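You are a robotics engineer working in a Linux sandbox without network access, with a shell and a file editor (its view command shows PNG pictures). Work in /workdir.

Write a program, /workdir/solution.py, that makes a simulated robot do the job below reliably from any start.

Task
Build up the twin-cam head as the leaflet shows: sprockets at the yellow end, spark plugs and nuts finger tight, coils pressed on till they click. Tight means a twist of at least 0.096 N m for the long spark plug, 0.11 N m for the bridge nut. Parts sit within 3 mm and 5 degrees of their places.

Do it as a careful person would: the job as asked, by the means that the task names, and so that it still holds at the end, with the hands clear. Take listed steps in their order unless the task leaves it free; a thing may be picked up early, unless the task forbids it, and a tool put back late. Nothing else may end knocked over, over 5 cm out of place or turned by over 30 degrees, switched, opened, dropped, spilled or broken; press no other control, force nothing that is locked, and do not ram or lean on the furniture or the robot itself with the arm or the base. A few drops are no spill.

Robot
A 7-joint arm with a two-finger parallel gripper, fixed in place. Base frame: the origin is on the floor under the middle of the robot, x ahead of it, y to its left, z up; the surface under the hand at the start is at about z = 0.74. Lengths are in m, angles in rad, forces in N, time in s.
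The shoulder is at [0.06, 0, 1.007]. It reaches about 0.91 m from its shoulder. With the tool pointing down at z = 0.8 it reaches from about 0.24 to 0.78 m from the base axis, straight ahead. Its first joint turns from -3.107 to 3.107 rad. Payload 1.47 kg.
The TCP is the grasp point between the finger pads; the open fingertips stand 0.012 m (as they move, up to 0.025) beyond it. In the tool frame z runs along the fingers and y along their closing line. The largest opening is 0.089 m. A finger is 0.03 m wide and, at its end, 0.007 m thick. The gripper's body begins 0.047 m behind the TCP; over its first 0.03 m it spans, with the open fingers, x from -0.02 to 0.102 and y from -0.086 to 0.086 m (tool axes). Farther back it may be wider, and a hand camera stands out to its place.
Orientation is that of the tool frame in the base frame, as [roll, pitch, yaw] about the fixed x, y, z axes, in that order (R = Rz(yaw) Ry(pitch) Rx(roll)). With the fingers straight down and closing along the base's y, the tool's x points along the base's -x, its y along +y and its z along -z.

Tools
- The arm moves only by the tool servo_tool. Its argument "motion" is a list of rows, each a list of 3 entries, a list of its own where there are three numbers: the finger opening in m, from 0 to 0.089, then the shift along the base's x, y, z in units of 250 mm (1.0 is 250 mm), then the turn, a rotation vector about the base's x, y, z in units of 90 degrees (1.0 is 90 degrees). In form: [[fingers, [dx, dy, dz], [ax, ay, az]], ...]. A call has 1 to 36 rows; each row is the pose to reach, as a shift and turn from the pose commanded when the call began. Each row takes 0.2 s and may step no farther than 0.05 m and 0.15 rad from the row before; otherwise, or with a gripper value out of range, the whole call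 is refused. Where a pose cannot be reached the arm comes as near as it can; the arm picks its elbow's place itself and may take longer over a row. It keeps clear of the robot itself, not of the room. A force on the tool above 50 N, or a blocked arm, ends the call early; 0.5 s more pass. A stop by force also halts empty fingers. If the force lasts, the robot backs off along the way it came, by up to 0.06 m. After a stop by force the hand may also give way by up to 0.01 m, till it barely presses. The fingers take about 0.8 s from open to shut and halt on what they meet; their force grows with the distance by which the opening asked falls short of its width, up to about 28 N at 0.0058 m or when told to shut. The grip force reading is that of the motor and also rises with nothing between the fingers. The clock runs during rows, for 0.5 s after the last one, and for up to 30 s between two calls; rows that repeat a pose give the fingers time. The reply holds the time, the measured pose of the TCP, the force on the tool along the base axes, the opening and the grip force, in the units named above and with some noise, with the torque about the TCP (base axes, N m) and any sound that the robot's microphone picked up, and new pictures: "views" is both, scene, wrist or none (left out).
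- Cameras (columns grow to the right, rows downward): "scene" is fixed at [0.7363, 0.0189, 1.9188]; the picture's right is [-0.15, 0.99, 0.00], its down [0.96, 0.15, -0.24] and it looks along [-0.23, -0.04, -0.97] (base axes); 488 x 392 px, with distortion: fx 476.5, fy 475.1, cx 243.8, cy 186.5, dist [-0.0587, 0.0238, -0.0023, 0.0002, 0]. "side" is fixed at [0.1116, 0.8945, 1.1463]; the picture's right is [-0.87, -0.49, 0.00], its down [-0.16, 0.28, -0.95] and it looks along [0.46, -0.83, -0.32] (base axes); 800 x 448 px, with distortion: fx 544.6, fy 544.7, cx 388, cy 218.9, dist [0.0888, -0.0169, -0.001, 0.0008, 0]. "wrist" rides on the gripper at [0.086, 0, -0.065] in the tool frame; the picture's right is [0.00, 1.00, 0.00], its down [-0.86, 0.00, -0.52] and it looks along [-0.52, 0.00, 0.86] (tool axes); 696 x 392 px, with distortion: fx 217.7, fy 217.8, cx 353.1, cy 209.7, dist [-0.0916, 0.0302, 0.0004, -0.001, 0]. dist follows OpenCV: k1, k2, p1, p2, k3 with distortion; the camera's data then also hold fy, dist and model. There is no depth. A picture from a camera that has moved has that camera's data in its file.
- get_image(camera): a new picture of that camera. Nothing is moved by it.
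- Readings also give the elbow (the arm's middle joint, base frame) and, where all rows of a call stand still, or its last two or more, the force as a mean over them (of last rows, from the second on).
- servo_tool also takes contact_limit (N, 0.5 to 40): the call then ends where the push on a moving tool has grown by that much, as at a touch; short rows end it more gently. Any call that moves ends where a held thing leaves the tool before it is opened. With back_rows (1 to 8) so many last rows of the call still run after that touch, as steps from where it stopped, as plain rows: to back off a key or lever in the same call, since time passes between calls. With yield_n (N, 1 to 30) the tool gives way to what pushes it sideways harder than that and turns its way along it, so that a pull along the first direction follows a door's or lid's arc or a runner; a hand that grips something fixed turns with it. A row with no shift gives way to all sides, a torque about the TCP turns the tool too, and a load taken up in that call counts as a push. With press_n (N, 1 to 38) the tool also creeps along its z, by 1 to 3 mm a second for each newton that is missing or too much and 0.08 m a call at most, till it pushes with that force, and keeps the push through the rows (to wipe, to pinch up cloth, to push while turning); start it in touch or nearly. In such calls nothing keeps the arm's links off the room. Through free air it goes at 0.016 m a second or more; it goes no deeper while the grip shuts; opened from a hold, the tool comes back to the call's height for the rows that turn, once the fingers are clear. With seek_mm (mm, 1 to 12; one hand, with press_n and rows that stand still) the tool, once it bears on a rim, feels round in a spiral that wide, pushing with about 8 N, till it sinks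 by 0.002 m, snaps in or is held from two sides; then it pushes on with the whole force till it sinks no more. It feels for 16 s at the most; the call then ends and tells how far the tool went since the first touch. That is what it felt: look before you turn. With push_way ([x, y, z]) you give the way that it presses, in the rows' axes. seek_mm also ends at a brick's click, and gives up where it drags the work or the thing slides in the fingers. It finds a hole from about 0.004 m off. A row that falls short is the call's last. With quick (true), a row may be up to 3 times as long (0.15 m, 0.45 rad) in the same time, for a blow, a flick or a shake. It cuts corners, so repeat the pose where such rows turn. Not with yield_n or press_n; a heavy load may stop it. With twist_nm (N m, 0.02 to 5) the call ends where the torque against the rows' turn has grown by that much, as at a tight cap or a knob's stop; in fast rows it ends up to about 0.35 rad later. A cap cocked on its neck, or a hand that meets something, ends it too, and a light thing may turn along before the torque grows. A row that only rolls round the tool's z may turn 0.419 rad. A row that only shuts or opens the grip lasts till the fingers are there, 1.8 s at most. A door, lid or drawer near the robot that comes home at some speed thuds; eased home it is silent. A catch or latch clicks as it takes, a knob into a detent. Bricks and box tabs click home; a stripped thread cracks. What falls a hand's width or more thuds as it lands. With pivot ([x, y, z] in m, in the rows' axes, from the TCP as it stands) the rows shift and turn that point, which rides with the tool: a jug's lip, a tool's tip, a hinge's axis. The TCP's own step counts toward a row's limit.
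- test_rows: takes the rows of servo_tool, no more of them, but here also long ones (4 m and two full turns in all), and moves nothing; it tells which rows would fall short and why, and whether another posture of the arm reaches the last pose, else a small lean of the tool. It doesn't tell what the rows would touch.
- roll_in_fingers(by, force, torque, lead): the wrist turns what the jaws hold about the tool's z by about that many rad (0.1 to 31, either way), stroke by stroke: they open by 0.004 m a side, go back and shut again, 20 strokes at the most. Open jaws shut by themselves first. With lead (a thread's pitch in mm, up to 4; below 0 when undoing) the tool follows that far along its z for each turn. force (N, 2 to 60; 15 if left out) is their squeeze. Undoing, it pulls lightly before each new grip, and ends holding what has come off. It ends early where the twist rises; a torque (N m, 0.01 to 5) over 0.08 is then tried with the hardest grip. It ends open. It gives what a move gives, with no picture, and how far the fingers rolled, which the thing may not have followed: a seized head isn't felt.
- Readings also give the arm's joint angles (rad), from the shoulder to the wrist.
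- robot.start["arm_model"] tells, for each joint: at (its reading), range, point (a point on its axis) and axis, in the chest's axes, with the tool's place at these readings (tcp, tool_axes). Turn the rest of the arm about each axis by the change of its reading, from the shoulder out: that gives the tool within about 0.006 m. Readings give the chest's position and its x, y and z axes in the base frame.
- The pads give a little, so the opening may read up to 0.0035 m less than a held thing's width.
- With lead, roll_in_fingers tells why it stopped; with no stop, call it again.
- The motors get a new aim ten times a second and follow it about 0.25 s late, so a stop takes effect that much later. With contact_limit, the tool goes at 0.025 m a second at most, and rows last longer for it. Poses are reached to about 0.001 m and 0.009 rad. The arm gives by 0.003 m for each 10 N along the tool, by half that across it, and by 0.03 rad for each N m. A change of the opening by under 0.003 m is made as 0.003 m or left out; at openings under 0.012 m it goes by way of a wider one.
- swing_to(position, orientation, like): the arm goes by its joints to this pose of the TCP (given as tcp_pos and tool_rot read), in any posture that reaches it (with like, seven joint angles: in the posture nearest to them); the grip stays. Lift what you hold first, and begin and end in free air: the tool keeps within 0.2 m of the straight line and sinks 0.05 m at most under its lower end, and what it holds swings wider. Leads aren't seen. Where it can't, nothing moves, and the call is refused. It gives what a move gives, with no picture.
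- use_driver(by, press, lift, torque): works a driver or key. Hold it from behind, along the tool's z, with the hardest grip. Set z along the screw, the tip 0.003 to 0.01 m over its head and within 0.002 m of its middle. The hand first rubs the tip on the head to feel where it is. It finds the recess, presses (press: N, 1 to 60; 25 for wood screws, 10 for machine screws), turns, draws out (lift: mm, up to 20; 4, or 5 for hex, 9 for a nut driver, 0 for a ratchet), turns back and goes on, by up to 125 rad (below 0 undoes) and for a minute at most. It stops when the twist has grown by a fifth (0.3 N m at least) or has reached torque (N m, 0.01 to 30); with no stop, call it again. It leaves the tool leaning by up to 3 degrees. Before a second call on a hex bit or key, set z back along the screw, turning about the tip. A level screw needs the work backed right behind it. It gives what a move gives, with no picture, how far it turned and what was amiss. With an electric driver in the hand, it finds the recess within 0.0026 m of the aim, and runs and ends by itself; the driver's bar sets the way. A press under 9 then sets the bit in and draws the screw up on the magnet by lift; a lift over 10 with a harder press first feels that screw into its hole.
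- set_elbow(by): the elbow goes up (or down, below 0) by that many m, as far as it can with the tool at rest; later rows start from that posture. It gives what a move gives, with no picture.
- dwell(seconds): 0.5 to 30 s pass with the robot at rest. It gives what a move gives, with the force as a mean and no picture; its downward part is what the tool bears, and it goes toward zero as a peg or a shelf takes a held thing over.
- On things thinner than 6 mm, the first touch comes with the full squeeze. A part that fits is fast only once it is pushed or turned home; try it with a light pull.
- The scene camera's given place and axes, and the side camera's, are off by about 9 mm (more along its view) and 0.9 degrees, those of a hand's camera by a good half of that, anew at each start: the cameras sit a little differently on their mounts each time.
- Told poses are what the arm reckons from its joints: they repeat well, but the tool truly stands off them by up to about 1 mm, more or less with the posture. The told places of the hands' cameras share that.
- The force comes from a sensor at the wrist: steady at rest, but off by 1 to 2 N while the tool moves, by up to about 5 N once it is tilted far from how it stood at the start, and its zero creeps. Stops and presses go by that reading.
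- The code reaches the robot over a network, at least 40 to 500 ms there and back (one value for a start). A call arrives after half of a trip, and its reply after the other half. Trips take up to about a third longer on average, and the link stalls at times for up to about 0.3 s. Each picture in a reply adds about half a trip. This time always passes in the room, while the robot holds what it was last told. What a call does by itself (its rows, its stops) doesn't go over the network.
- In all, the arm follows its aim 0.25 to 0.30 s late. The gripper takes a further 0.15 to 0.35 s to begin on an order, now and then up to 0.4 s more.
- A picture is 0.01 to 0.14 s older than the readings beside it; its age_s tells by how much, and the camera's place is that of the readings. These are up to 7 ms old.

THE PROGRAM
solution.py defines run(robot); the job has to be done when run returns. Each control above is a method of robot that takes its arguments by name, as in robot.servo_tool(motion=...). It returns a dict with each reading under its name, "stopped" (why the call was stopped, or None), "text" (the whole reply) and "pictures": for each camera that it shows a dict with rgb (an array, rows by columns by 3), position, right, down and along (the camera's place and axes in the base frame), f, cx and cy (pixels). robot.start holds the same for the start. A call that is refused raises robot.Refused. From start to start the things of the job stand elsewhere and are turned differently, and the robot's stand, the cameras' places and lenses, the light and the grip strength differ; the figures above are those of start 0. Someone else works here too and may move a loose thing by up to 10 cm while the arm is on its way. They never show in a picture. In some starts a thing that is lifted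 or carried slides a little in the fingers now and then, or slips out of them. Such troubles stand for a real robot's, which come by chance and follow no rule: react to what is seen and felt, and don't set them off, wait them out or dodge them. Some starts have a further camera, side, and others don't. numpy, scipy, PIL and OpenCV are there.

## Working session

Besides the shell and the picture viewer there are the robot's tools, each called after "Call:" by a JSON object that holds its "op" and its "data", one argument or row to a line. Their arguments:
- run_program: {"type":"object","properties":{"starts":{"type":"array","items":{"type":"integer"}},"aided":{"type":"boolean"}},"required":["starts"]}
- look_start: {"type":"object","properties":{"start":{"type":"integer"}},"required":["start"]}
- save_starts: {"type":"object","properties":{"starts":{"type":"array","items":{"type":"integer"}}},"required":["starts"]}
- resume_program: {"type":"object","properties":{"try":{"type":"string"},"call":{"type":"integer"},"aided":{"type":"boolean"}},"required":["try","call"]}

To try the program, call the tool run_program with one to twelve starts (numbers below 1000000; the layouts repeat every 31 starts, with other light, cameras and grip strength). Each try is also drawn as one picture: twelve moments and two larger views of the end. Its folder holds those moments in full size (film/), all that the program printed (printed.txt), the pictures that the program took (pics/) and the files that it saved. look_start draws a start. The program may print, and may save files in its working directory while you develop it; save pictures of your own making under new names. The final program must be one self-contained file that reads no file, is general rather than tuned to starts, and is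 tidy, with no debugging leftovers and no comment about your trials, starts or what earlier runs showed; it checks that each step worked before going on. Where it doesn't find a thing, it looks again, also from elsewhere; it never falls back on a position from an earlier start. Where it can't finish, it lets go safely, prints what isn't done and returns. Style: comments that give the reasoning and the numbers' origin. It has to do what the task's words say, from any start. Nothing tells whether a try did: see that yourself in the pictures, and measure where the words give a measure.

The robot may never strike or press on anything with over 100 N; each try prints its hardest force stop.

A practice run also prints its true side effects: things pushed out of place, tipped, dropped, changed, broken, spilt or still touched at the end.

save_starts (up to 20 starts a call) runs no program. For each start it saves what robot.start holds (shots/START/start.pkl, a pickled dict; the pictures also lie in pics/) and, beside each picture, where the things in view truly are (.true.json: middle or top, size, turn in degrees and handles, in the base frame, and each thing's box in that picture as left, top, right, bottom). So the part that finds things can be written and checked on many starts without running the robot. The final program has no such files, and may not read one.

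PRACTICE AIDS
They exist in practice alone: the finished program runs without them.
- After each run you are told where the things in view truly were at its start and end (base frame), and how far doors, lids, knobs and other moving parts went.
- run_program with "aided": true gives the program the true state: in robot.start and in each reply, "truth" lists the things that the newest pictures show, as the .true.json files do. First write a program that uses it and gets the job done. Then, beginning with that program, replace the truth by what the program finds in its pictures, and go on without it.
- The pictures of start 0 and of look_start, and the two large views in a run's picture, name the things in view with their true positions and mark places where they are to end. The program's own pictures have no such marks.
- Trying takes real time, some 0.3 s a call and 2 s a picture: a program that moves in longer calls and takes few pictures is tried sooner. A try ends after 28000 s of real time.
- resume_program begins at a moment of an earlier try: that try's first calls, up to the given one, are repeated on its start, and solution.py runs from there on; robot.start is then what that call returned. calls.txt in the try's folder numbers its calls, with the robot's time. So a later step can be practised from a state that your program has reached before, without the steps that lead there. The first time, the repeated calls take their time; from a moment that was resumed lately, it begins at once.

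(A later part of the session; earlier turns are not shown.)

```bash
cd /workdir && cat src/d_arm.py src/e_bench.py
```

```text
# ---------------------------------------------------------------- the arm

SHOULDER = np.array([0.06, 0.0, 1.007])
UPPER_ARM, FOREARM = 0.298, 0.351
CAMERA = pose((0.0865, 0, -0.065), Y * -31.1 * DEG) @ turn(Z, np.pi / 2)      # in the tool frame


def outward(T):
    return unit((T[:3, 3] - SHOULDER) * (1, 1, 0))


def bearing(T):
    return np.arctan2(T[1, 3] - SHOULDER[1], T[0, 3] - SHOULDER[0])


def twist(T):
    """About the last joint's angle: 0 with the camera on the side away from the robot."""
    ahead = unit(np.cross(T[:3, 2], np.cross(Z, outward(T))))
    return np.arctan2(-T[:3, 1] @ ahead, T[:3, 0] @ ahead)


def wrist(T):
    """From the shoulder to the wrist joint, which lies 0.247 m behind the TCP and 0.076 m beside its axis."""
    return T[:3, 3] - SHOULDER - 0.247 * T[:3, 2] + 0.076 * unit(np.cross(np.cross(Z, outward(T)), T[:3, 2]))


def overreach(T):
    """1 if the pose is too far out, -1 if the elbow would fold back toward the post behind the robot, else 0."""
    span = wrist(T)
    if norm(span) > UPPER_ARM + FOREARM - 0.011:
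        return 1
    return -int(span @ outward(T) < 0.1 + 0.5 * max(span[2], 0))


def posture(T):
    """Joint angles with the elbow straight above the line from shoulder to wrist (law of cosines)."""
    span, out = wrist(T), outward(T)
    length, slope = norm(span), np.arctan2(span @ out, span[2])
    at_shoulder, at_wrist = (np.arccos(np.clip((a * a + length ** 2 - b * b) / (2 * a * length), -1, 1))
                             for a, b in ((UPPER_ARM, FOREARM), (FOREARM, UPPER_ARM)))
    second, fourth = slope - at_shoulder - 0.177, at_shoulder + at_wrist + 0.4      # both links are cranked
    sixth = np.arctan2(T[:3, 2] @ out, T[2, 2]) % (2 * np.pi) - second - fourth
    return [float(q) for q in (np.arctan2(span[1], span[0]), second, 0, fourth, 0, sixth, twist(T))]


def arm_points(T):
    """Points along the underside of the wrist joint and the forearm, which come low when the hand leans outward."""
    second = posture(T)[1] + 0.177
    elbow = UPPER_ARM * (np.sin(second) * outward(T) + np.cos(second) * Z)
    beside = np.cross(Z, outward(T))
    return np.vstack([SHOULDER + np.linspace(wrist(T), elbow, 8) + offset
                      for offset in (-0.055 * Z, 0.07 * beside - 0.03 * Z, -0.07 * beside - 0.03 * Z)])


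def in_reach(T):
    """The last joint ends at 175 degrees, and a sideways lean uses up some of that."""
    sideways = np.arcsin(abs(T[:3, 2] @ np.cross(Z, outward(T))))
    return overreach(T) == 0 and abs(twist(T)) + sideways < 152 * DEG


def within_reach(T):
    """The pose, drawn in or out no more than the reach asks."""
    for _ in range(60):
        if not overreach(T):
            break
        T = pose(-0.005 * overreach(T) * outward(T)) @ T
    return T


def climb(T, height):
    """Waypoints from T up to a height, as straight as the reach allows."""
    path = [T]
    while path[-1][2, 3] < height - 1e-6:
        path.append(within_reach(raised(path[-1], min(40, (height - path[-1][2, 3]) / MM))))
    return path


def about_base(angle):
    return pose(SHOULDER) @ turn(Z, angle) @ pose(-SHOULDER)


def untwisted(T):
    """The pose with the first and the last joint at 0."""
    return about_base(-bearing(T)) @ T @ turn(Z, -twist(T))


def blend(A, B, share, first_joint):
    """A pose between A and B as the joints pass it, which is never across the last joint's end."""
    return (about_base(first_joint) @ between(untwisted(A), untwisted(B), share)
            @ turn(Z, twist(A) + share * (twist(B) - twist(A))))


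def arc(A, B):
    """Waypoints from A to B, round the base."""
    steps = apart(A, B) / 0.035, abs(twist(B) - twist(A)) / 0.25, norm(spin(untwisted(A), untwisted(B))) / 0.12
    return [blend(A, B, s, bearing(A) + s * (bearing(B) - bearing(A))) for s in np.linspace(0, 1, int(max(steps)) + 2)[1:]]


class Arm:
    """The robot's controls, with poses as matrices. Rows are steps from the measured pose, which takes out sag."""

    def __init__(self, robot):
        self.robot, self.eye = robot, Eye()
        self.opening = OPEN         # as asked for
        self.holding = False
        self.heard = ""
        self.note(robot.start)

    def note(self, reply):
        self.reply, self.gap = reply, reply["finger_gap"]
        self.tool = pose(reply["tcp_pos"], Rotation.from_euler("xyz", reply["tool_rot"]).as_rotvec())
        self.heard += "".join(line for line in reply["text"].splitlines() if line.startswith("heard"))
        if self.holding and (self.gap < 0.004 or "left the tool" in reply["text"]):
            self.holding = False
            raise Trouble("it slipped out of the fingers")
        return reply["stopped"]

    def call(self, control, **arguments):
        """Returns why the call was stopped, if it was."""
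        try:
            return self.note(getattr(self.robot, control)(**arguments))
        except self.robot.Refused as refusal:
            raise Short(str(refusal)) from None

    def send(self, poses, origin, openings=None, **options):
        openings = openings or [self.opening] * len(poses)
        rows = [[float(opening), ((T[:3, 3] - origin[:3, 3]) / 0.25).tolist(), (spin(origin, T) / (np.pi / 2)).tolist()]
                for opening, T in zip(openings, poses)]
        self.opening = openings[-1]
        return self.call("servo_tool", motion=rows, **options)

    def stay(self, rows=1, **options):
        return self.send([self.tool] * rows, self.tool, **options)

    def rows_along(self, waypoints, speed):
        poses = [self.tool]
        for target in waypoints:
            start = poses[-1]
            count = int(max(apart(start, target) / (0.2 * speed), norm(spin(start, target)) / 0.13)) + 1
            poses += [between(start, target, i / count) for i in range(1, count + 1)]
        return poses

    def move(self, *waypoints, speed=0.2, look=False):
        """Goes through free air; anything that ends it early is trouble. May return a picture from the end."""
        poses = self.rows_along(waypoints, speed) + [waypoints[-1]]
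        for i in range(0, len(poses) - 1, 22):
            views = "wrist" if look and i + 23 >= len(poses) else "none"
            stopped = self.send(poses[i + 1:i + 23], poses[i], views=views)
            if stopped:
                raise Trouble(stopped)
            if "out of reach" in self.reply["text"]:
                raise Short("the arm fell short")
        return self.view() if look else None

    def rise(self, height):
        """Goes up. A wrist that has wandered to a joint's end does not follow rows, and is unwound by a swing."""
        path = climb(self.tool, height)
        if len(path) > 1:
            try:
                self.move(*path[1:])
            except Short:
                self.swing(path[-1])

    def back_off(self):
        """Draws the fingers back along themselves, and then up."""
        clear = within_reach(self.tool @ shift(z=-30))
        with suppress(Short):
            self.move(*climb(clear, self.tool[2, 3] + 0.07), speed=0.12)

    def settle(self, target):
        """Goes to the pose and takes out what the arm misses it by."""
        for _ in range(3):
            if apart(self.tool, target) < 0.0003 and norm(spin(self.tool, target)) < 0.004:
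                break
            self.move(target, speed=0.08)

    def feel(self, *waypoints, force=5):
        """Creeps along the waypoints; tells whether it touched something on the way."""
        poses = self.rows_along(waypoints, 0.025)
        return bool(self.send(poses[:0:-(1 + len(poses) // 36)][::-1], self.tool, contact_limit=force))

    def swing(self, target):
        """Goes by the joints, into the upright elbow posture: a long run of rows lets the elbow wander."""
        try:
            stopped = self.call("swing_to", position=target[:3, 3].tolist(), like=posture(target),
                                orientation=Rotation.from_matrix(target[:3, :3]).as_euler("xyz").tolist())
        except Short:
            return self.move(*arc(self.tool, target))
        if stopped:
            raise Trouble(stopped)

    def open(self, opening):
        self.holding = False
        if abs(opening - self.opening) > 1e-6:
            self.opening = opening
            self.stay()

    def shut(self):
        self.open(0.0)
        self.holding = self.gap > 0.004

    def view(self):
        return View(self.reply["pictures"]["wrist"], self.tool, self.gap, self.eye)

    def look(self):
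        self.stay(views="wrist")
        return self.view()


# ---------------------------------------------------------------- the bench: what lies where, and how to get there

def aimed(point, direction, range_, roll):
    """The tool pose whose camera looks at the point from the given direction."""
    camera = pose(point + range_ * direction)
    right = unit(np.cross(outward(camera), direction))
    camera[:3, :3] = np.c_[right, np.cross(-direction, right), -direction]
    return camera @ turn(Z, roll) @ inv(CAMERA)


def widened(cells, radius):
    size = 2 * round(radius / Plan.CELL) + 1
    return cv2.dilate(cells, cv2.getStructuringElement(cv2.MORPH_ELLIPSE, (size, size)))


class Bench:
    def __init__(self, arm):
        self.arm = arm
        self.table = 0.74           # as told, till the head's deck has been measured
        self.head = None
        self.things = []            # all but the head and the thing in the hand
        self.carried = None         # points on the thing in the hand, in the tool frame
        self.plan = self.mat = None

    def obstacles(self, but=None):
        return [solid for thing in self.things + [self.head] if thing not in (but, None) for solid in thing.solids]

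    def loose(self, part):
        return [thing for thing in self.things if thing.part is part and not thing.seat]

    def on(self, seat):
        return next((thing for thing in self.things if thing.seat is seat), None)

    def is_clear(self, path, margin):
        points = np.vstack([*hand_points(round(self.arm.gap / MM))] + ([] if self.carried is None else [self.carried]))[::3]
        solids = self.obstacles() + [box((0, 2000), (-2000, 2000), (0, self.table / MM))]
        return all(distance(apply(T, points), solids, margin).min() >= margin for T in path)

    def travel(self, target):
        """Goes the direct way where that is short and clear, else up, across by the joints, and down."""
        arm = self.arm
        direct = arc(arm.tool, target)
        wandered = abs(arm.reply["joint angles"][4]) > 1.1
        if apart(arm.tool, target) < 0.22 and not wandered and not any(map(overreach, direct)) and self.is_clear(direct, 0.012):
            with suppress(Short):
                return arm.move(*direct)
        # At 0.29 m over the table all but the leaflet is passed; go higher till that is too.
        for height in self.table + np.arange(0.29, 0.46, 0.04):
            up, down = climb(arm.tool, height), climb(target, height)[::-1]
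            if self.is_clear(arc(up[-1], down[0]), 0.03):
                break
        arm.rise(height)
        arm.swing(down[0])
        if len(down) > 1:
            arm.move(*down[1:], speed=0.15)

    def relief(self, but=None):
        """How high (m over the table) things stand on each cell of the plan."""
        points = skin(self.obstacles(but), 0.003)
        tops = np.zeros(self.plan.shape, np.float32)
        np.maximum.at(tops, self.plan.cells(points), points[:, 2] - self.table)
        return widened(tops, Plan.CELL)

    def sunk(self, points, tops):
        """By how much the points would have to rise to rest on the relief."""
        return np.max(tops[self.plan.cells(points)] + self.table - points[:, 2])

    def route(self, start, goal, tops):
        """The way over the table along which a fall does least harm: over open mat, and onto the head from its nearest side."""
        step = 6
        radius = norm(self.plan.grid - SHOULDER[:2], axis=-1)
        risk = (1 + 100 * widened(tops, 0.025) + 30 * np.maximum(widened(tops, 0.11) - 0.07, 0)
                + 20 * widened(np.float32(~self.mat), 0.06) + 10 * ((radius < 0.3) | (radius > 0.68)))[::step, ::step]
        index = np.arange(risk.size).reshape(risk.shape)
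        pairs = [(index[1:], index[:-1], 1), (index[:, 1:], index[:, :-1], 1),
                 (index[1:, 1:], index[:-1, :-1], 2 ** 0.5), (index[1:, :-1], index[:-1, 1:], 2 ** 0.5)]
        a, b, length = np.hstack([np.broadcast_arrays(a.ravel(), b.ravel(), length) for a, b, length in pairs])
        a, b = a.astype(int), b.astype(int)
        graph = sparse.csr_matrix((length * (risk.flat[a] + risk.flat[b]), (a, b)), (risk.size, risk.size))
        first, last = index[tuple(cells // step for cells in self.plan.cells(np.array([start, goal])))]
        toward_goal = dijkstra(graph, directed=False, indices=last, return_predecessors=True)[1]
        nodes = [first]
        while nodes[-1] != last:
            nodes.append(toward_goal[nodes[-1]])
        corners = ndimage.gaussian_filter1d(self.plan.grid[::step, ::step].reshape(-1, 2)[nodes], 1.5, axis=0, mode="nearest")
        return np.vstack([start[:2], corners[2:-2], goal[:2]])

    def carry(self, target):
        """Takes the held thing to the pose just over whatever is beneath, so that it has not far to fall if it slips.

        Returns a picture from there."""
        arm, tops = self.arm, self.relief()
        start, centre = arm.tool, self.carried.mean(0)
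        corners = self.route(apply(start, centre), apply(target, centre), tops)
        run = np.r_[0, np.cumsum(norm(np.diff(corners, axis=0), axis=1))] + 1e-9 * np.arange(len(corners))
        turning = abs(twist(target) - twist(start)) + norm(spin(*map(untwisted, (start, target))))
        shares = np.linspace(0, 1, int(max(run[-1] / 0.028, turning / 0.1)) + 2)
        tops, points = widened(tops, 0.01), np.vstack([*hand_points(round(arm.gap / MM)), self.carried])
        path, heights = [], []
        for share in shares:
            x, y = (np.interp(share * run[-1], run, corners[:, k]) for k in (0, 1))
            T = blend(start, target, share, np.arctan2(y - SHOULDER[1], x - SHOULDER[0]))
            T[:3, 3] += (x, y, self.table) - apply(T, centre)
            path.append(T)
            heights.append(T[2, 3] + self.sunk(apply(T, points), tops) + 0.014)
        heights[0], heights[-1] = max(heights[0], start[2, 3]), max(heights[-1], target[2, 3])
        # The arm cuts corners, so each rise is kept for a step longer and left by a slope.
        reach = np.abs(shares[:, None] - shares) * (len(shares) - 1)
        heights = np.max(heights - 0.045 * np.maximum(reach - 1, 0), axis=1)
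        path = [within_reach(raised(T, (height - T[2, 3]) / MM)) for T, height in zip(path, heights)]
        with suppress(Short):
            arm.move(*climb(start, heights[0]), speed=0.15)
            return arm.move(*path, target, look=True)
        self.travel(target)
        return arm.look()

    def look_at(self, point, wanted=Z, range_=0.19):
        """A picture of the point, from as near the wanted direction as there is reach, room and a free line of sight."""
        self.arm.open(OPEN)
        directions = [Z] + [np.array([np.sin(t) * np.cos(a), np.sin(t) * np.sin(a), np.cos(t)])
                            for t in np.array([14, 28, 42]) * DEG for a in np.arange(12) * 30 * DEG]
        options = sorted(product(directions, (1, 1.25, 1.5, 1.9), (0, 1, -1)),
                         key=lambda o: norm(o[0] - unit(wanted)) + 0.7 * o[1] + 0.1 * abs(o[2]))
        for direction, farther, roll in options:
            T = aimed(point, direction, range_ * farther, roll)
            sight = point + direction * np.arange(0.045, range_, 0.01)[:, None]
            if in_reach(T) and distance(sight, self.obstacles()).min() > 0.006 and self.is_clear([T], 0.025):
                self.travel(T)
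                return self.arm.look()
        raise Trouble("there is no place to look from")

    def sweep(self, offset=0):
        """Pictures of the whole table, from two arcs round the robot; the hand stays above the leaflet's top."""
        self.arm.open(OPEN)
        side = 1 if self.arm.tool[1, 3] > 0 else -1
        views = []
        for radius, lean, bearings in ((0.58, 0, (56, 28, 0, -28, -56)), (0.48, 14, (-60, -30, 0, 30, 60))):
            for angle in (side * np.array(bearings) + offset) * DEG:
                out = np.array([np.cos(angle), np.sin(angle), 0])
                camera = (SHOULDER + radius * out) * (1, 1, 0) + (self.table + 0.41) * Z
                self.travel(aimed(camera, unit(Z + np.tan(lean * DEG) * out), 0, 0))
                views.append(self.arm.look())
        return views

    def lay_out(self, views):
        """The plan of the table, and the mat in it: the convex hull of the largest green area."""
        self.plan = Plan(views, self.table, (0.05, -0.9), (1.15, 0.9))
        green = cv2.morphologyEx((self.plan.layer("green", 0) > 0.6).astype(np.uint8), cv2.MORPH_OPEN, np.ones((5, 5), np.uint8))
        outlines = cv2.findContours(green, cv2.RETR_EXTERNAL, cv2.CHAIN_APPROX_SIMPLE)[0]
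        if not outlines:
            raise Trouble("the table is not in sight")
        self.mat = cv2.fillConvexPoly(0 * green, cv2.convexHull(max(outlines, key=cv2.contourArea)), 1) > 0

    def find_head(self, views):
        """The head's pose from the one picture that shows it best: that does not need the pictures to agree."""
        matches = [match for view in views
                   for match in Plan([view], self.table, view.camera[:2, 3] - 0.3, view.camera[:2, 3] + 0.3).match(HEAD, most=1)]
        if not matches:
            raise Trouble("the head is not in sight")
        return max(matches, key=lambda match: match[0])[1]

    def calibrate(self, far_views):
        """Learns how the camera sits by turning the hand over the head, whose bores make a fine target."""
        arm, T = self.arm, self.find_head(far_views)
        self.head = Thing(HEAD, T)
        views = []
        for angle in np.array([135, 45, -45, -135]) * DEG:
            self.travel(pose(T[:3, 3] + 0.13 * Z, Z * (bearing(T) + angle)) @ DOWN)
            views.append(arm.look())
        # The mount is off by up to a centimetre, too much for edges: first make each picture's own match agree.
        bores = np.c_[BORES, np.zeros(8)] * MM
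        seen = [(view, view.project(apply(found @ turn(Z, np.pi * (found[:3, 0] @ T[:3, 0] < 0)), bores))) for view in views
                for _, found in Plan([view], self.table, T[:2, 3] - 0.16, T[:2, 3] + 0.16).match(HEAD, most=1)]

        def moved(x):
            return nudged(T, np.r_[x[6:8], 0, 0, 0, x[8]])

        x = least_squares(lambda x: np.concatenate([x / np.repeat([0.004, 0.008, 0.03], 3)] + [
            (view.project(apply(moved(x), bores), nudged(view.told, x[:6])) - uv).ravel() / 3 for view, uv in seen]),
            np.zeros(9), loss="soft_l1", x_scale=0.01).x
        arm.eye.error = x[:6]
        T, _ = fit(HEAD, moved(x), views, start=5, calibrate=True)
        # With upright fingers a high camera looks just like a low deck; pictures with a leaning hand tell them apart.
        for roll in (-1.6, 0, 1.6):
            self.travel(aimed(T[:3, 3], Z, 0.22, roll))
            views.append(arm.look())
        views += [view for view in far_views if norm((view.camera[:3, 3] - T[:3, 3])[:2]) < 0.3]
        arm.eye.doubt = 0.004
        T, share = fit(HEAD, T, views, loose=(5, 5, 10, 0, 0, 3), start=4, calibrate=True)
        self.table = T[2, 3] - DECK * MM
        if share < 0.5:
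            raise Trouble("the camera could not be calibrated")
        self.head.pose = self.yellow_end_first(T, far_views)

    def yellow_end_first(self, T, views):
        """The head's pattern is the same both ways round; the yellow patch on one corner's sides decides."""
        faces = [(np.array([(103, y, z) for y in range(-78, -60, 4) for z in range(-40, -14, 4)]) * MM, X),
                 (np.array([(x, -83, z) for x in range(80, 100, 4) for z in range(-40, -14, 4)]) * MM, -Y)]

        def yellow(T):
            return max([0] + [view.colour("brass", view.project(apply(T, points))[None]).mean()
                              for view in views for points, normal in faces
                              if unit(apply(inv(T), view.camera[:3, 3]) - points[0]) @ normal > 0.2])

        ends = [T, T @ turn(Z, np.pi)]
        for end in ends + [None]:
            first, second = sorted(ends, key=yellow, reverse=True)
            if yellow(first) > yellow(second) + 0.3:
                return first
            if end is not None:
                views = views + [self.look_at(apply(end, np.array([0.11, -0.09, -0.02])), end[:3, :3] @ (1, -1, 1.5), 0.25)]
        raise Trouble("the yellow end is not in sight")

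    def take_stock(self, views):
        """Finds every loose thing in the pictures, large ones first, so that their details are not taken for small ones."""
        self.lay_out(views)
        plan, self.things = self.plan, []
        free = self.mat & ~plan.under(self.head.solids, 0.004)
        for kind in (LEAFLET, TRAY, CRADLE, RACK):
            taken = plan.under([solid for thing in self.things for solid in thing.solids], 0)
            self.things += [Thing(kind, T) for _, T in plan.match(kind, free & ~taken)[:1]]
        free &= ~plan.under([s for thing in self.things if thing.kind is LEAFLET for s in thing.solids], 0)
        for part, kinds in LOOKS.items():
            matches = []
            for kind in kinds:
                for score, T in plan.match(kind, free):
                    nearest = sorted(views, key=lambda view: apart(view.camera, T))[:4]
                    T, share = fit(kind, T, nearest, axes=Thing(kind, T).level, obstacles=self.obstacles())
                    if part is COIL:
                        T = turned_to_connector(T, nearest)
                    matches.append((score + share * (len(kinds) > 1), Thing(kind, T)))
            chosen = []
            for _, thing in sorted(matches, key=lambda match: -match[0]):
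                core = skin(thing.solids[:1], 0.01)
                if len(chosen) < part.count and all(distance(core, other.solids).min() > -0.003 for other in chosen):
                    chosen.append(thing)
                    free &= ~plan.under(thing.solids, 0.004)
            self.things += chosen

    def survey(self):
        """Where something is not found in the first round of pictures, more are taken from in between."""
        views = []
        for offset in (0, 14, -7):
            with suppress(Trouble):
                views += self.sweep(offset)
                if self.plan is None:
                    self.calibrate(views)
                self.take_stock(views)
                if offset or all(len(self.loose(part)) == part.count for part in LOOKS):
                    return
        raise Missing("the head was not found")
```

```bash
cd /workdir && cat src/e_finder.py src/f_grips.py
```

```text
# ---------------------------------------------------------------- looking closely, and looking again

class Finder(Bench):
    def __init__(self, arm):
        super().__init__(arm)
        self.overview = None        # of the head, as it was after the last finished step

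    def is_over_head(self, thing):
        return np.all(np.abs((inv(self.head.pose) @ thing.pose)[:2, 3]) < (0.105, 0.085))

    def look_over(self):
        """A picture of the whole head; it shows too whether the work has nudged it."""
        view = self.look_at(self.head.pose[:3, 3], range_=0.24)
        T, share = fit(HEAD, self.head.pose, [view], loose=(2, 2, 0.3, 0, 0, 1), obstacles=self.obstacles(self.head), start=3)
        if share > 0.6 and np.abs(apply(T, HEAD.hull) - apply(self.head.pose, HEAD.hull)).max() > 0.0015:
            for thing in self.things:
                if thing.seat:
                    thing.pose = T @ inv(self.head.pose) @ thing.pose
            self.head.pose = T
        return view

    def look_round(self, thing, angles):
        """Pictures from 35 degrees off the vertical, at these angles from the thing's length."""
        range_ = 0.15 + 0.25 * np.ptp(thing.part.hull, axis=0).max()
        first = bearing(thing.pose) if thing.stands else heading(thing.level)
        return [self.look_at(thing.pose[:3, 3], turn(Z, first + angle * DEG)[:3, :3] @ (0.7, 0, 1), range_) for angle in angles]

    def matched(self, guess, thing, views, start, loose=None):
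        """How well the thing's edges match once a guess of it has been moved onto them, and the guess after that."""
        T, share = fit(guess.kind, guess.pose, views, loose, guess.level, self.obstacles(thing), start=start)
        return share, Thing(guess.kind, T)

    def adopt(self, thing, found, views):
        """Takes over what was found; which way a coil's connector points is then made out from its head."""
        thing.kind, thing.pose = found.kind, found.pose
        if thing.part is COIL:
            thing.pose = turned_to_connector(thing.pose, views)
            if thing.stands:
                thing.kind = STANDING_COIL
                for start in (4, 2):
                    thing.pose = self.matched(thing, thing, views, start, (3, 3, 3, 1, 1, 10))[1].pose

    def locate(self, thing):
        """Finds the thing anew, as somebody may have moved it, and returns the close pictures."""
        views = [self.look_at(thing.pose[:3, 3], range_=0.22 if thing.part in (INLET, EXHAUST) else 0.18)]
        if not thing.kind.stances:
            if thing.kind.loose[2] > 1:     # it may lie on something: look from both sides for its height and slope
                views += self.look_round(thing, (90, -90))
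            share, found = self.matched(thing, thing, views, 8)
            if share > 0.6:
                self.adopt(thing, found, views)
                return views
        return self.examine(thing, views)

    def rested(self, thing, tops):
        """The thing lowered onto what is beneath it, at the slope that lets it sink deepest."""
        slopes = (0,) if thing.stands else np.arange(-30, 31, 3) * DEG
        poses = [thing.level @ turn(Y, slope) @ inv(thing.level) @ thing.pose for slope in slopes]
        poses = [raised(T, self.sunk(apply(T, thing.part.hull), tops) / MM) for T in poses]
        return Thing(thing.kind, min(poses, key=lambda T: T[2, 3]))

    def examine(self, thing, views, is_known=True):
        """Looks at the thing from all round, and tries every way in which it may have come to rest.

        Where it is known or seated, it gets some credit. Edges that are not the thing's match by 0.37 at the most."""
        part, kind, place = thing.part, FALLEN[thing.part], thing
        if not self.is_over_head(thing):
            place = next((seen for seen in self.sightings(part, views[:1], thing) if apart(seen.pose, thing.pose) < 0.04), thing)
        views = views + self.look_round(place, (30, 150, -90)[len(views) // 3:])
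        tops = self.relief(thing)
        # Without a pattern's match, only a piece of a long thing may have been seen.
        slides = (0, -14, 14, -28, 28) if place is thing and not is_known and part not in (TAPPET, NUT) else (0,)
        guesses = [(0, self.rested(Thing(kind, pose(place.pose[:3, 3], Z * heading(place.level)) @ shift(x) @ stance), tops))
                   for stance in kind.stances for x in slides]
        guesses += [(0.1, thing)] * is_known
        guesses += [(0.1, Thing(kind, self.head.pose @ seat.pose)) for seat in self.free_seats(part)
                    if norm((self.head.pose @ seat.pose - thing.pose)[:2, 3]) < 0.02]
        share, found, credit = max(((*self.matched(guess, thing, views, 8), credit) for credit, guess in guesses),
                                   key=lambda result: result[0] + result[2])
        if share + credit < 0.45 or any(apart(found.pose, other.pose) < 0.008 for other in self.things
                                        if other.part is part and other is not thing):
            raise Trouble(f"the {part.name} is not where it was expected")
        if part in (TAPPET, NUT, BRIDGE) and found.level[2, 2] > 0.97:
            found = self.flattened(found, thing, views, share, tops)
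        if part is TAPPET and (found.stands or not is_known):
            found.pose = turned_to_shim(found.pose, views)
        elif part is TAPPET and found.axis @ thing.axis < 0:
            found.pose = found.pose @ UPSIDE_DOWN
        self.adopt(thing, found, views)
        thing.seat = next((seat for seat in self.free_seats(part) if self.sits(thing, seat)), None)
        return views

    def flattened(self, found, thing, views, share, tops):
        """Short edges tell a tilt only to some 7 degrees, so a thing that matches about as well on a face stands on it."""
        if found.part is not BRIDGE and not found.stands:
            return found
        level = found.level
        flat = Thing(found.kind, pose(level[:3, 3], Z * heading(level)) @ inv(level) @ found.pose)
        depth = self.sunk(apply(flat.pose, flat.part.hull), 0 * tops)
        is_on_table = depth > -0.004
        flat.kind = replace(flat.kind, loose=(5, 5, 0.4 if is_on_table else 3, 0, 0, 3 * (found.part is BRIDGE)))
        flat.pose = raised(flat.pose, is_on_table * depth / MM)
        flat_share, flat = self.matched(flat, thing, views, 3)
        return flat if flat_share > share - 0.1 else found

    def free_seats(self, part):
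        return [seat for seat in SEATS if seat.part is part and not self.on(seat)]

    def sits(self, thing, seat):
        """Its bore, studs or bearings hold a thing to its place, so this need only tell seated from not seated."""
        goal = self.head.pose @ seat.pose
        off = min(norm(spin(thing.pose, goal @ turn(Z, angle * DEG))) for angle in seat.turns)
        return apart(thing.pose, goal) < 0.003 and off < 15 * DEG

    def sightings(self, part, views, but=None):
        """What looks like the part and is not known as something else, the best match first."""
        centres = np.array([view.camera[:2, 3] for view in views])
        plan = Plan(views, self.table, centres.min(0) - 0.4, centres.max(0) + 0.4)
        known = [solid for thing in self.things + [self.head] if thing is not but and thing.kind not in (TRAY, CRADLE, RACK)
                 for solid in thing.solids]
        free = (widened(np.uint8(self.mat), 0.02)[self.plan.cells(plan.grid)] > 0) & ~plan.under(known, 0.002)
        matches = [(score, Thing(kind, T)) for kind in LOOKS[part]
                   for score, T in plan.match(replace(kind, least=0.6 * kind.least), free, most=4)]
        return [thing for _, thing in sorted(matches, key=lambda match: -match[0])]

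    def changes(self, part):
        """What has come onto the head since its last overview: grey on grey shows only against the older picture."""
        centre, view = self.head.pose[:2, 3], self.look_over()
        plans = [Plan([v], self.table, centre - 0.16, centre + 0.16) for v in (self.overview, view)]
        change = 0
        for colour in ("light", "blue"):
            old, new = (np.log(plan.layer(colour, DECK) + 0.05) for plan in plans)
            new -= np.median(new - old)
            change = np.maximum(change, np.maximum(new - widened(old, Plan.CELL), -widened(-old, Plan.CELL) - new))
        labels, count = ndimage.label(widened(np.uint8(change > 0.2), 0.004))
        blobs = sorted((plans[0].grid[labels == i + 1] for i in range(count)), key=len, reverse=True)
        tops, things = self.relief(), []
        for blob in blobs[:3]:
            middle, (length, width), angle = cv2.minAreaRect(np.float32(blob / MM))
            # The blob lies where the line of sight meets the deck; the thing, where that line comes down on something.
            ray = np.linspace(view.camera[:3, 3], (*np.multiply(middle, MM), self.table + DECK * MM), 120)
            ray = np.vstack([ray, ray[1:] + ray[-1] - ray[0]])
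            point = ray[np.argmax(ray[:, 2] < self.table + tops[self.plan.cells(ray)] + 0.01)]
            things += [Thing(FALLEN[part], pose(point, Z * (angle + 90 * (width > length)) * DEG) @ FALLEN[part].stances[0])]
        return things

    def suspects(self, part, last):
        """Where a missing thing may be, in rounds from the likeliest place on."""
        if last and self.is_over_head(last):
            yield [self.rested(last, self.relief())]
            yield self.changes(part)
        if last:
            yield self.sightings(part, [self.look_at(np.r_[last.pose[:2, 3], self.table], range_=0.33)])
        yield self.changes(part)
        yield self.sightings(part, self.sweep())
        corners = [apply(self.head.pose, np.array([x, y, -DECK]) * MM) for x, y in product(both(130), both(110))]
        yield self.sightings(part, [self.look_at(at, unit(at - self.head.pose[:3, 3]) + 1.5 * Z, 0.28) for at in corners])
        yield self.sightings(part, self.sweep(14))

    def search(self, part, last=None):
        """Looks for a missing thing, given how it was last seen; tells whether it turned up."""
        rejected = []
        for suspects in self.suspects(part, last):
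            for thing in [thing for thing in suspects if all(apart(thing.pose, T) > 0.008 for T in rejected)][:3]:
                rejected.append(thing.pose)
                self.things.append(thing)
                with suppress(Trouble):
                    self.examine(thing, [self.look_at(thing.pose[:3, 3], range_=0.2)], is_known=False)
                    return True
                self.things.remove(thing)
        return False


# ---------------------------------------------------------------- grips

@dataclass
class Grip:
    tool: np.ndarray        # in the thing's frame
    width: float            # mm between the pads
    spare: float            # mm by which the fingers stand wider on their way down
    cost: float
    mounts: bool            # fit to mount the thing with; the others only serve to turn it or lay it handier


def grips_for(thing):
    """The ways to hold a thing. Leaning the hand reaches farther or clears a neighbour, and so costs a little."""
    level = inv(thing.pose) @ thing.level
    right_way_up = level[2, 2] > 0.9

    def family(point, width, yaws, pitches=(0,), rolls=(0,), depth=0, off=0, spare=10, cost=0.0, mounts=False, frame=level):
        """The fingertips' middle comes to the point, then goes on by depth, and by off toward the camera's side."""
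        return [Grip(frame @ shift(*point) @ turn(Z, yaw * DEG) @ DOWN @ turn(X, roll * DEG) @ shift(z=depth)
                     @ turn(Y, pitch * DEG) @ shift(x=off, z=-TIP), width, spare,
                     cost + abs(pitch - pitches[0]) / 30 + abs(roll) / 20, mounts)
                for yaw, pitch, roll in product(yaws, pitches, rolls)]

    part, ends, leans = thing.part, (0, 180), (0, 15, -15, 30, -30)
    if part is TAPPET and thing.stands:     # 12 mm of it stay above the deck
        return (family((0, 0, 3), 28, ROUND, mounts=right_way_up) + family((0, 0, 1), 28, ROUND, leans + (45,))
                + family((0, 0, 6), 28, ROUND, spare=6, cost=3))
    if part is TAPPET:                      # across its round, or else by its ends, only to get it into the open
        return family((0, 0, 0), 28, ends, leans + (45,), leans, depth=4) + family((0, 0, 0), 26, (90, -90), leans)
    if part is NUT and thing.stands:        # to turn it over, near the fingers' corner that ends lowest
        return family((0, 0, -1), 14, ROUND, mounts=right_way_up) + [
            grip for pitch in leans + (45,) for grip in
            family((0, 0, abs(pitch) / 15 - 4), 14 if right_way_up else 16, ROUND, (pitch,), off=np.copysign(10, pitch), cost=0.5 + abs(pitch) / 30)]
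    if part is NUT:
        return [grip for off, pitches in ((10, (0, 15, 30)), (-10, (0, -15)), (0, (0,))) for yaws, width in ((ends, 16), ((90, -90), 12))
                for grip in family((0, 0, -4), width, yaws, pitches, (0, 10, -10), off=off)]
    if part is PLUG and thing.stands:       # by the ceramic
        return (family((0, 0, 1), 11, ROUND, spare=12, mounts=True)
                + family((0, 0, 6), 11, ROUND, leans[1:], spare=12, cost=2, mounts=True))
    if part is BRIDGE and thing.stands:     # on its end, from the side that is to come up
        return family((0, 0, 4), 18, ends, (45, -45, 52, -52), frame=pose())
    if part is BRIDGE:
        middle, width = (1.5 * level[2, 1], 25) if abs(level[2, 2]) < 0.5 else (0, 18)
        return ([grip for x in (0, -20, 20) for grip in
                 family((x, middle, -1), width, ends, (0, 15, -15, 30), cost=abs(x) / 30, mounts=right_way_up)]
                + [grip for x in (0, -25, 25, -45, 45) for grip in
                   family((x, middle, 4), width, ends, leans + (45, -45, 38, -38), cost=abs(x) / 30)])
    if part in (INLET, EXHAUST):
        # By the shaft between the middle lobes, where the fingers just fit as long as they stand square to it.
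        # To lean along the shaft they take it across the lobes at its centre of mass, which lies toward the sprocket.
        return (family((0, 0, 0), 18.4, ends, rolls=range(-30, 31, 10), depth=8, spare=34, mounts=True)
                + family((40 if part is INLET else 22, 3.5, 0), 37, ends, leans + (38, -38, 45, -45), (0, 12, -12),
                         depth=8, spare=20, cost=0.7, frame=pose()))
    if thing.stands:                        # a coil: by the flats of its head
        return family((0, 0, 29), 32, ends, leans, spare=12, mounts=True)
    # A lying coil or plug is taken with the hand leaning over its top end, so that it leans as much once the thing stands.
    width, places, depth, middle = (21.5, (-20, -14, -27), -1, 5) if part is COIL else (11, (6, 10), -6, 12)
    return ([grip for x in places for grip in family((x, 0, 0), width, (180,), (46, 38, 54), leans, depth=depth, spare=12,
                                                     cost=abs(x - places[0]) / 20, mounts=True)]
            + [grip for x in (0, 12, -15, -30)[:4 if part is COIL else 2] for grip in
               family((middle + x, 0, 0), width, ends, leans + (45,), leans, depth=4, spare=12, cost=abs(x) / 30)])


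class Planner(Finder):
    """Chooses grips and places for which there is reach and room."""

    def room(self, tool, gap, solids, back=0):
        """The hand's least distance from the solids, at the pose and back along its axis, and how crowded it is."""
        points = np.vstack([apply(tool, np.vstack(hand_points(round(gap)))), arm_points(tool)])
        if points[:, 2].min() < self.table + 0.001:
            return -1, 0
        points = np.vstack([points - tool[:3, 2] * mm * MM for mm in np.linspace(0, back, 1 + back // 20)])
        gaps = distance(points[points[:, 2] < self.table + 0.3], solids, 0.012)
        return gaps.min(), np.sqrt(np.sum((1 - gaps / 0.012) ** 4)) / 4

    def ranked(self, options, solids, least, back=0):
        """Of (cost, tool pose, gap in mm, anything), the last items of those in reach that leave room: the handiest first."""
        queue = [(cost + 0.15 * abs(twist(tool)), i, False) for i, (cost, tool, _, _) in enumerate(options)
                 if in_reach(tool) and in_reach(raised(tool, 40)) and in_reach(tool @ shift(z=-60))]
        heapq.heapify(queue)
        while queue:
            cost, i, is_checked = heapq.heappop(queue)
            if is_checked:
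                yield options[i][3]
                continue
            gap, crowding = self.room(*options[i][1:3], solids, back)
            if gap >= least * MM:
                heapq.heappush(queue, (cost + crowding, i, True))

    def picks(self, thing, grips):
        """The grips that the thing can be taken in where it lies; one like a grip that has been tried comes later."""
        tools = [thing.pose @ grip.tool for grip in grips]
        options = [(grip.cost + sum(apart(tool, T) < 0.01 and norm(spin(tool, T)) < 0.3 for T in thing.tried),
                    tool, grip.width + grip.spare, grip) for grip, tool in zip(grips, tools)]
        return self.ranked(options, self.obstacles(thing) + thing.solids, 1, back=60)

    def way_onto(self, seat, grip, thing=None):
        """The best of the seat's equal poses for a thing held in this grip."""
        poses = [seat.pose @ turn(Z, angle * DEG) for angle in seat.turns]
        options = [(norm(spin(T, seat.pose)) * (1 if seat.part is COIL else 0), self.head.pose @ T @ grip.tool,
                    grip.width + seat.release, self.head.pose @ T) for T in poses]
        options = [option for option in options if in_reach(raised(option[1], seat.entry + 12))]
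        return next(self.ranked(options, self.obstacles(thing), -2.5, back=40), None)

    def mounting_grip(self, thing, seat):
        grips = [grip for grip in grips_for(thing) if grip.mounts]
        return next((grip for grip in self.picks(thing, grips) if self.way_onto(seat, grip, thing) is not None), None)

    def righting(self, thing, grip):
        """How to hold the thing for setting it down: its pose over the table, and the angle still missing to upright.

        It is turned about the closing line (a camshaft about its length) as far as the hand can lean before it meets
        the table. What is left within about 35 degrees of a rest falls the remaining way by itself. A bridge that
        lies wrong is stood on its end first, where it can be taken across its other faces."""
        part, T = thing.part, inv(thing.level) @ thing.pose
        hinge = X if part in (INLET, EXHAUST) else T[:3, :3] @ grip.tool[:3, 1]
        slope = turn(Y, -6 * DEG * (part in (INLET, EXHAUST)))      # it rests on the sprocket and the far journal
        angles = np.arange(-100, 101) * DEG if part not in (PLUG, COIL) else np.zeros(1)
        ups = Rotation.from_rotvec(np.outer(angles, hinge)).as_matrix() @ T[:3, :3]
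        missing = np.arccos(np.clip(ups[:, 2, 2], -1, 1)) * (len(angles) > 1)
        if part is BRIDGE and T[2, 2] < 0.5 and not thing.stands:       # on its end it topples from 6 degrees on
            missing = np.where(np.abs(ups[:, 2, 0]) > np.cos(0.6 * DEG), 0, 1 + np.abs(angles))
        ups = slope[2, :3] @ ups
        hand = apply(grip.tool, np.vstack(hand_points(round(grip.width + grip.spare))))
        lowest = (ups @ part.hull.T).min(1)
        falls = np.maximum(lowest - (ups @ hand.T).min(1) + 0.0015, 0)
        feasible = (falls < 0.003) & (ups @ grip.tool[:3, 2] < -0.48)
        if not feasible.any():
            return None, np.pi
        best = np.argmin(np.where(feasible, missing, 9))
        return raised(slope @ turn(hinge, angles[best]) @ T, (falls[best] - lowest[best]) / MM), missing[best]

    def way_aside(self, thing, grip, seat):
        """Where to put a thing down: on open mat, near by, clear of all else, and so that it can be taken again."""
        held, missing = self.righting(thing, grip)
        if held is None:
            return None
        solids = self.obstacles(thing)
        taken = (widened(np.uint8(~self.mat), 0.02) > 0) | self.plan.under(solids, 0)
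        free = cv2.distanceTransform(np.uint8(~taken), cv2.DIST_L2, 3) * Plan.CELL
        facing = heading(held @ grip.tool @ DOWN)
        goals = []
        for radius, angle, yaw in product(range(340, 701, 30), range(-66, 67, 3), range(-135, 136, 45)):
            goal = pose(SHOULDER * (1, 1, 0) + self.table * Z, Z * angle * DEG) @ shift(x=radius) @ turn(Z, yaw * DEG - facing) @ held
            margin = free[self.plan.cells(apply(goal, thing.part.hull[::3]))].min()
            crowding = max((0.07 if missing > 0.1 or held[2, 3] > 0.04 else 0.04) - margin, 0)     # what may topple needs more room
            if margin > 0.018:
                goals.append((apart(goal, thing.pose) + 2 * abs(radius - 520) * MM + 8 * crowding + abs(yaw) / 3000, goal))
        goals.sort(key=lambda goal: goal[0])
        handy = (goal for _, goal in goals
                 if any(self.ranked([(0, goal @ grip.tool, grip.width + grip.spare, True)], solids, 8, back=60)))
        for goal in islice(handy, 60):
            there = Thing(thing.kind, goal)
            if missing > 0.1 or (any(self.picks(there, grips_for(there))) if there.stands and there.part is BRIDGE
                                 else self.mounting_grip(there, seat)):
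                return goal
        return None

    def moving_grip(self, thing, seat):
        """A grip to turn the thing upright with or to lay it handier, and the place for that."""
        grips = [replace(grip, cost=grip.cost + self.righting(thing, grip)[1] / (10 * DEG)) for grip in grips_for(thing)]
        for grip in islice(self.picks(thing, grips), 6):
            goal = self.way_aside(thing, grip, seat)
            if goal is not None:
                return grip, goal
        raise Trouble(f"there is no way to take the {thing.kind.name}")
```

```bash
cd /workdir && cat src/g_job.py
```

```text
# ---------------------------------------------------------------- the job

class Builder(Planner):
    def __init__(self, arm):
        super().__init__(arm)
        self.held = self.grip = None        # the thing keeps the pose that it was taken from
        self.lost = None                    # as it was last seen

    def choose(self, seat):
        """The thing to go for: one that lies on the head, else the nearest that can go straight to the seat."""
        if not self.loose(seat.part) and not self.search(seat.part):
            raise Missing(f"no {seat.part.name} is to be seen")
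        things = sorted(self.loose(seat.part), key=lambda thing: apart(thing.pose, self.head.pose @ seat.pose))
        for suits in (self.is_over_head, lambda thing: self.mounting_grip(thing, seat),
                      lambda thing: any(self.picks(thing, grips_for(thing))), lambda thing: True):
            for thing in filter(suits, things):
                return thing
        return None

    def take(self, thing, grip, views):
        arm, opening = self.arm, (grip.width + grip.spare) * MM
        self.travel(thing.pose @ grip.tool @ shift(z=-60))
        arm.open(opening)
        view = arm.look()
        thing.tried.append(thing.pose @ grip.tool)
        if self.matched(thing, thing, [view], 3)[0] > 0.3:
            thing.pose = self.matched(thing, thing, views + [view], 2)[1].pose
        elif len(thing.tried) == 1 and not thing.kind.stances:
            raise Trouble(f"the {thing.kind.name} has been moved")
        tool = thing.pose @ grip.tool
        arm.move(tool @ shift(z=-45), speed=0.1)
        if arm.feel(tool):
            raise Trouble(f"the fingers touched something beside the {thing.kind.name}")
        arm.settle(tool)
        arm.shut()
        gap = arm.gap / MM
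        if abs(gap - grip.width) > 3:
            arm.open(opening)
            raise Trouble(f"the fingers shut to {gap:.0f} mm on the {thing.kind.name}")
        self.things.remove(thing)
        self.hold(thing, grip)

    def hold(self, thing, grip):
        self.held, self.grip = thing, grip
        self.carried = apply(inv(grip.tool), thing.part.hull)

    def let_go(self, by):
        thing = self.held
        thing.kind, thing.pose = FALLEN[thing.part], self.arm.tool @ inv(self.grip.tool)
        self.things.append(thing)
        self.held = self.carried = None
        self.arm.open(min(self.arm.gap + by * MM, OPEN))
        return thing

    def put_down(self, goal):
        tool = goal @ self.grip.tool
        depth = self.sunk(apply(tool, self.carried), self.relief())     # in a rack or cradle it lies below their tops
        self.carry(raised(tool, 12 + np.clip(depth / MM, 0, 45)))
        self.arm.feel(raised(tool, -4), force=4)
        self.let_go(self.grip.spare)
        self.arm.back_off()

    def check_grip(self, view):
        """Things may slide between the pads: along the fingers, across them, and round the closing line.

        One picture tells that to about 1.5 mm and 2 degrees, so smaller changes are left to the touch."""
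        tool, kind = self.arm.tool, FALLEN[self.held.part]
        pads, T = tool @ shift(z=TIP - 8), tool @ inv(self.grip.tool)
        slides = [pose()] + [shift(z=mm) for mm in both(5)] + [turn(Y, angle * DEG) for angle in both(6, 12)]
        fits = [fit(kind, pads @ slide @ inv(pads) @ T, [view], loose=(3, 0.5, 3, 0, 5, 0), axes=pads, start=5) for slide in slides]
        found, share = max(fits, key=lambda result: result[1] + 0.1 * (result is fits[0]))
        if share > 0.5 and (apart(found, T) > 0.002 or norm(spin(found, T)) > 3.5 * DEG):
            self.hold(self.held, replace(self.grip, tool=inv(found) @ tool))

    def insert(self, seat):
        """Lowers the held thing onto its seat by touch; where it stops on a rim, the hand feels round for the way in."""
        arm, T = self.arm, self.way_onto(seat, self.grip)
        if T is None:
            raise Trouble("there is no room for the hand at the seat")
        self.check_grip(self.carry(raised(T @ self.grip.tool, seat.entry + 10)))
        goal = T @ self.grip.tool
        arm.move(raised(goal, seat.entry + 6), speed=0.08)
        arm.feel(raised(goal, seat.entry + 3), raised(goal, -6))
        if arm.tool[2, 3] - goal[2, 3] > 0.002:
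            arm.stay(2, press_n=8, seek_mm=4, push_way=[0, 0, -1])
            arm.feel(raised(arm.tool, -6 - (arm.tool[2, 3] - goal[2, 3]) / MM))
        height = (arm.tool[2, 3] - goal[2, 3]) / MM
        if not -5 < height < max(2.5, seat.entry / 2):
            arm.move(raised(arm.tool, seat.entry + 12 - height), speed=0.08)
            raise Trouble(f"the {seat.part.name} stops {height:.0f} mm from its seat")
        thing = self.let_go(seat.release)
        thing.seat, thing.pose = seat, pose((*thing.pose[:2, 3], T[2, 3]), Z * heading(T))

    def bring(self, seat):
        """Puts a thing on the seat or, if it lies badly for that, turns it or lays it handier."""
        thing = self.choose(seat)
        if thing is None:           # the search found it in a seat
            return
        try:
            views = self.locate(thing)
        except Trouble:
            self.things.remove(thing)
            self.lost = thing
            raise
        if thing.seat:
            return
        grip = self.mounting_grip(thing, seat)
        if grip:
            self.take(thing, grip, views)
            self.insert(seat)
        else:
            grip, goal = self.moving_grip(thing, seat)
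            self.take(thing, grip, views)
            self.put_down(goal)

    def free_sector(self, thing, centre, gap, offsets):
        """The longest stroke round the centre that meets nothing: the hand's offset from it, and the twists at both ends.

        Beside a sprocket the fingers' corners pass only if the nut sits off their middle."""
        twists, solids, strokes = np.arange(-152, 153, 4) * DEG, self.obstacles(thing), []
        for offset in offsets:
            clear = [self.room(centre @ turn(Z, a - twist(centre)) @ shift(x=offset), gap, solids)[0] > -0.0005 for a in twists]
            strokes += [(offset, *ends) for ends in twists[np.flatnonzero(np.diff(np.r_[0, clear, 0])).reshape(-1, 2) - (0, 1)]]
        if not strokes:
            raise Trouble("there is no room to turn the fingers")
        return max(strokes, key=lambda s: s[2] - s[1] - abs(s[1] + s[2]) / 200 - abs(s[0]) / 10)

    def screw(self, thing):
        """Runs a plug or nut down its thread in long strokes; the last 2 rad are rolled slowly, till the twist is reached."""
        arm, grip = self.arm, grips_for(Thing(thing.part, pose()))[0]
        torque, turns = THREADS[thing.part]
        length, gap = 2 * np.pi * turns, grip.width + 6
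        top = pose((*thing.pose[:2, 3], (self.head.pose @ thing.seat.pose @ grip.tool)[2, 3])) @ DOWN

        def at(angle, rolled, offset=0):
            return raised(top, -min(rolled, length) * PITCH / (2 * np.pi)) @ turn(Z, angle - twist(top)) @ shift(x=offset)

        sectors = [self.free_sector(thing, at(0, length), gap, offsets) for offsets in ((0,), (0, 4, -4))]
        start = at(np.mean(sectors[0][1:]), thing.rolled)
        if apart(arm.tool, start) > 0.005 or arm.tool[2, 2] > -0.995:
            arm.back_off()
            self.travel(raised(start, 50))
            arm.open((gap + 2) * MM)
            if arm.feel(start):
                raise Trouble(f"the fingers touched something beside the {thing.kind.name}")
        while thing.rolled < 1.5 * length:
            is_quick = thing.rolled < length - 2.7
            offset, low, high = sectors[int(is_quick)]
            now = twist(arm.tool)
            first = low + (now - low) % (np.pi / 3)     # the pads meet a nut's flats again
            if high - first < 0.7:
                first = low
            stroke = np.clip(high - first, 0.12, length - 2 - thing.rolled if is_quick else 9)
            back = [at(a, thing.rolled, offset) for a in np.linspace(now, first, int(abs(now - first) / 0.4) + 2)[1:]]
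            poses, openings = [arm.tool] + back + back[-1:], [gap * MM] * (len(back) + 2)
            if is_quick:
                ahead = [at(first + a, thing.rolled + a, offset) for a in np.linspace(0, stroke, int(stroke / 0.4) + 2)]
                stopped = arm.send(poses + ahead + ahead[-1:], arm.tool, openings + [0] * (len(ahead) + 1), quick=True)
                thing.rolled += stroke
                # The arm gives by 0.15 mm for each N across it, so the push along the closing line tells how far it is off.
                top[:3, 3] += arm.tool[:3, 1] * (arm.tool[:3, 1] @ arm.reply["wrist_force"]) * 0.15 * MM
            else:
                arm.send(poses, arm.tool, openings, quick=True)
                stopped = arm.call("roll_in_fingers", by=float(stroke if stroke < 2.7 else 12), lead=PITCH, torque=torque)
                arm.opening = arm.gap
                thing.rolled += float(arm.reply.get("fingers rolled", 0))
                if stopped and "torque" in stopped:
                    thing.pose = raised(self.head.pose @ thing.seat.pose, -turns * PITCH)
                    return
            if arm.gap < 0.007:
                self.things.remove(thing)
                self.lost = thing
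                raise Trouble(f"the {thing.kind.name} has fallen off")
            if stopped and is_quick:
                raise Trouble(stopped)
        raise Trouble("the thread does not come tight")

    def line_up(self, coil):
        """Turns the coil on its plug, by the flats of its head, till the connector points the right way."""
        arm, goal = self.arm, self.head.pose @ coil.seat.pose
        for _ in range(4):
            views = [self.look_at(apply(goal, 0.03 * Z), goal[:3, :3] @ way, 0.17) for way in ((0.6, 0.5, 1), (0.6, -0.5, 1))]
            share, found = self.matched(Thing(STANDING_COIL, coil.pose), coil, views, 4)
            if share < 0.3:
                return self.confirm(coil)
            self.adopt(coil, found, views)
            off = wrapped(heading(coil.pose) - heading(goal))
            if abs(off) < 2.5 * DEG:
                return
            # The coil does not give way to the pads, so they have to meet its flats squarely.
            tools = [goal @ turn(Z, off) @ grip.tool for grip in grips_for(coil) if grip.cost == 0]
            strokes = [(tool, tool @ turn(Z, np.clip(twist(tool) + off, -2.6, 2.6) - twist(tool))) for tool in tools]
            tool, end = min(strokes, key=lambda stroke: max(abs(twist(T)) for T in stroke))
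            self.travel(raised(tool, 45))
            arm.open(0.046)
            if arm.feel(tool):
                raise Trouble("the fingers touched the coil's top")
            arm.open(0.0)
            arm.move(*arc(arm.tool, end))
            arm.settle(end)
            coil.pose = arm.tool @ inv(tool) @ goal @ turn(Z, off)
            arm.open(0.046)
            arm.back_off()
        raise Trouble("the coil does not line up")

    def press_on(self, coil):
        """Presses the coil home with the shut fingertips, no harder than it takes: pads on its sides would slide."""
        arm = self.arm
        top = pose(apply(self.head.pose @ coil.seat.pose, (47 + TIP) * MM * Z), Z * bearing(coil.pose)) @ DOWN
        self.travel(raised(top, 30))
        arm.open(0.0)
        arm.feel(raised(top, -6))
        arm.heard = ""
        for force in (15, 23, 31, 38):
            arm.stay(6, press_n=force)
            coil.has_clicked = "snap" in arm.heard or "click" in arm.heard
            if coil.has_clicked:
                return arm.back_off()
        raise Trouble("the coil does not click")

    def confirm(self, thing):
        """Looks whether a thing that was let go on its seat sits there, the right way up."""
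        seat = thing.seat
        views = [self.look_over()] + self.look_round(thing, (90,))
        share, found = self.matched(thing, thing, views, 4, (2, 2, 3, 0, 0, 1))
        if thing.part is TAPPET:
            found.pose = turned_to_shim(found.pose, views)
        if share < 0.4 or not self.sits(found, seat):
            thing.seat = None
            try:
                self.examine(thing, views)
            except Trouble:
                self.things.remove(thing)
                self.lost = thing
                raise
            if thing.seat is not seat:
                raise Trouble(f"the {thing.kind.name} does not sit")
        return views[0]

    def finish(self, thing):
        if thing.part in THREADS:
            self.screw(thing)
        self.arm.back_off()
        if thing.part is COIL:
            self.line_up(thing)
            if not thing.has_clicked:
                self.press_on(thing)
                self.line_up(thing)
        self.overview = self.look_over() if thing.part in (PLUG, NUT, COIL) else self.confirm(thing)

    def free_hand(self):
        """After trouble: a thing that is still held goes back to where it came from, and the hand draws clear."""
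        arm = self.arm
        if self.held and arm.holding:
            return self.put_down(self.held.pose)
        if self.held:
            self.lost = Thing(FALLEN[self.held.part], arm.tool @ inv(self.grip.tool))
            self.held = self.carried = None
        if arm.opening == 0:
            arm.open(min(arm.gap + 0.008, OPEN))
        if not self.is_clear([arm.tool], 0.015):
            arm.back_off()

    def fill(self, seat):
        """Tells whether the seat came to be filled. What goes missing is looked for at once, as it may lie in the way."""
        went_well = True
        for _ in range(14):
            try:
                if not went_well:
                    self.free_hand()
                went_well = True
                if self.lost:
                    lost, self.lost = self.lost, None
                    self.search(lost.part, lost)
                if not self.on(seat):
                    self.bring(seat)
                if self.on(seat):
                    self.finish(self.on(seat))
                    return True
            except Trouble as trouble:
                print(f"{seat.part.name}: {trouble}")
                went_well = False
        return False

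    def withdraw(self):
        """Lets go of whatever is held, no higher than on what is beneath it, and takes the hand up."""
        with suppress(Trouble):
            self.free_hand()
        with suppress(Trouble):
            if self.held and self.arm.holding:
                self.arm.feel(raised(self.arm.tool, (self.table - self.arm.tool[2, 3]) / MM), force=4)
                self.let_go(10)
        with suppress(Trouble):
            self.arm.rise(self.table + 0.3)


def run(robot):
    builder, undone = Builder(Arm(robot)), list(SEATS)
    try:
        builder.survey()
        builder.overview = builder.look_over()
        while undone and builder.fill(undone[0]):
            undone.pop(0)
    except (Missing, Trouble) as reason:
        print(reason)
    builder.withdraw()
    print("Not done: " + ", ".join(seat.part.name for seat in undone) if undone else "The head is built up.")
```

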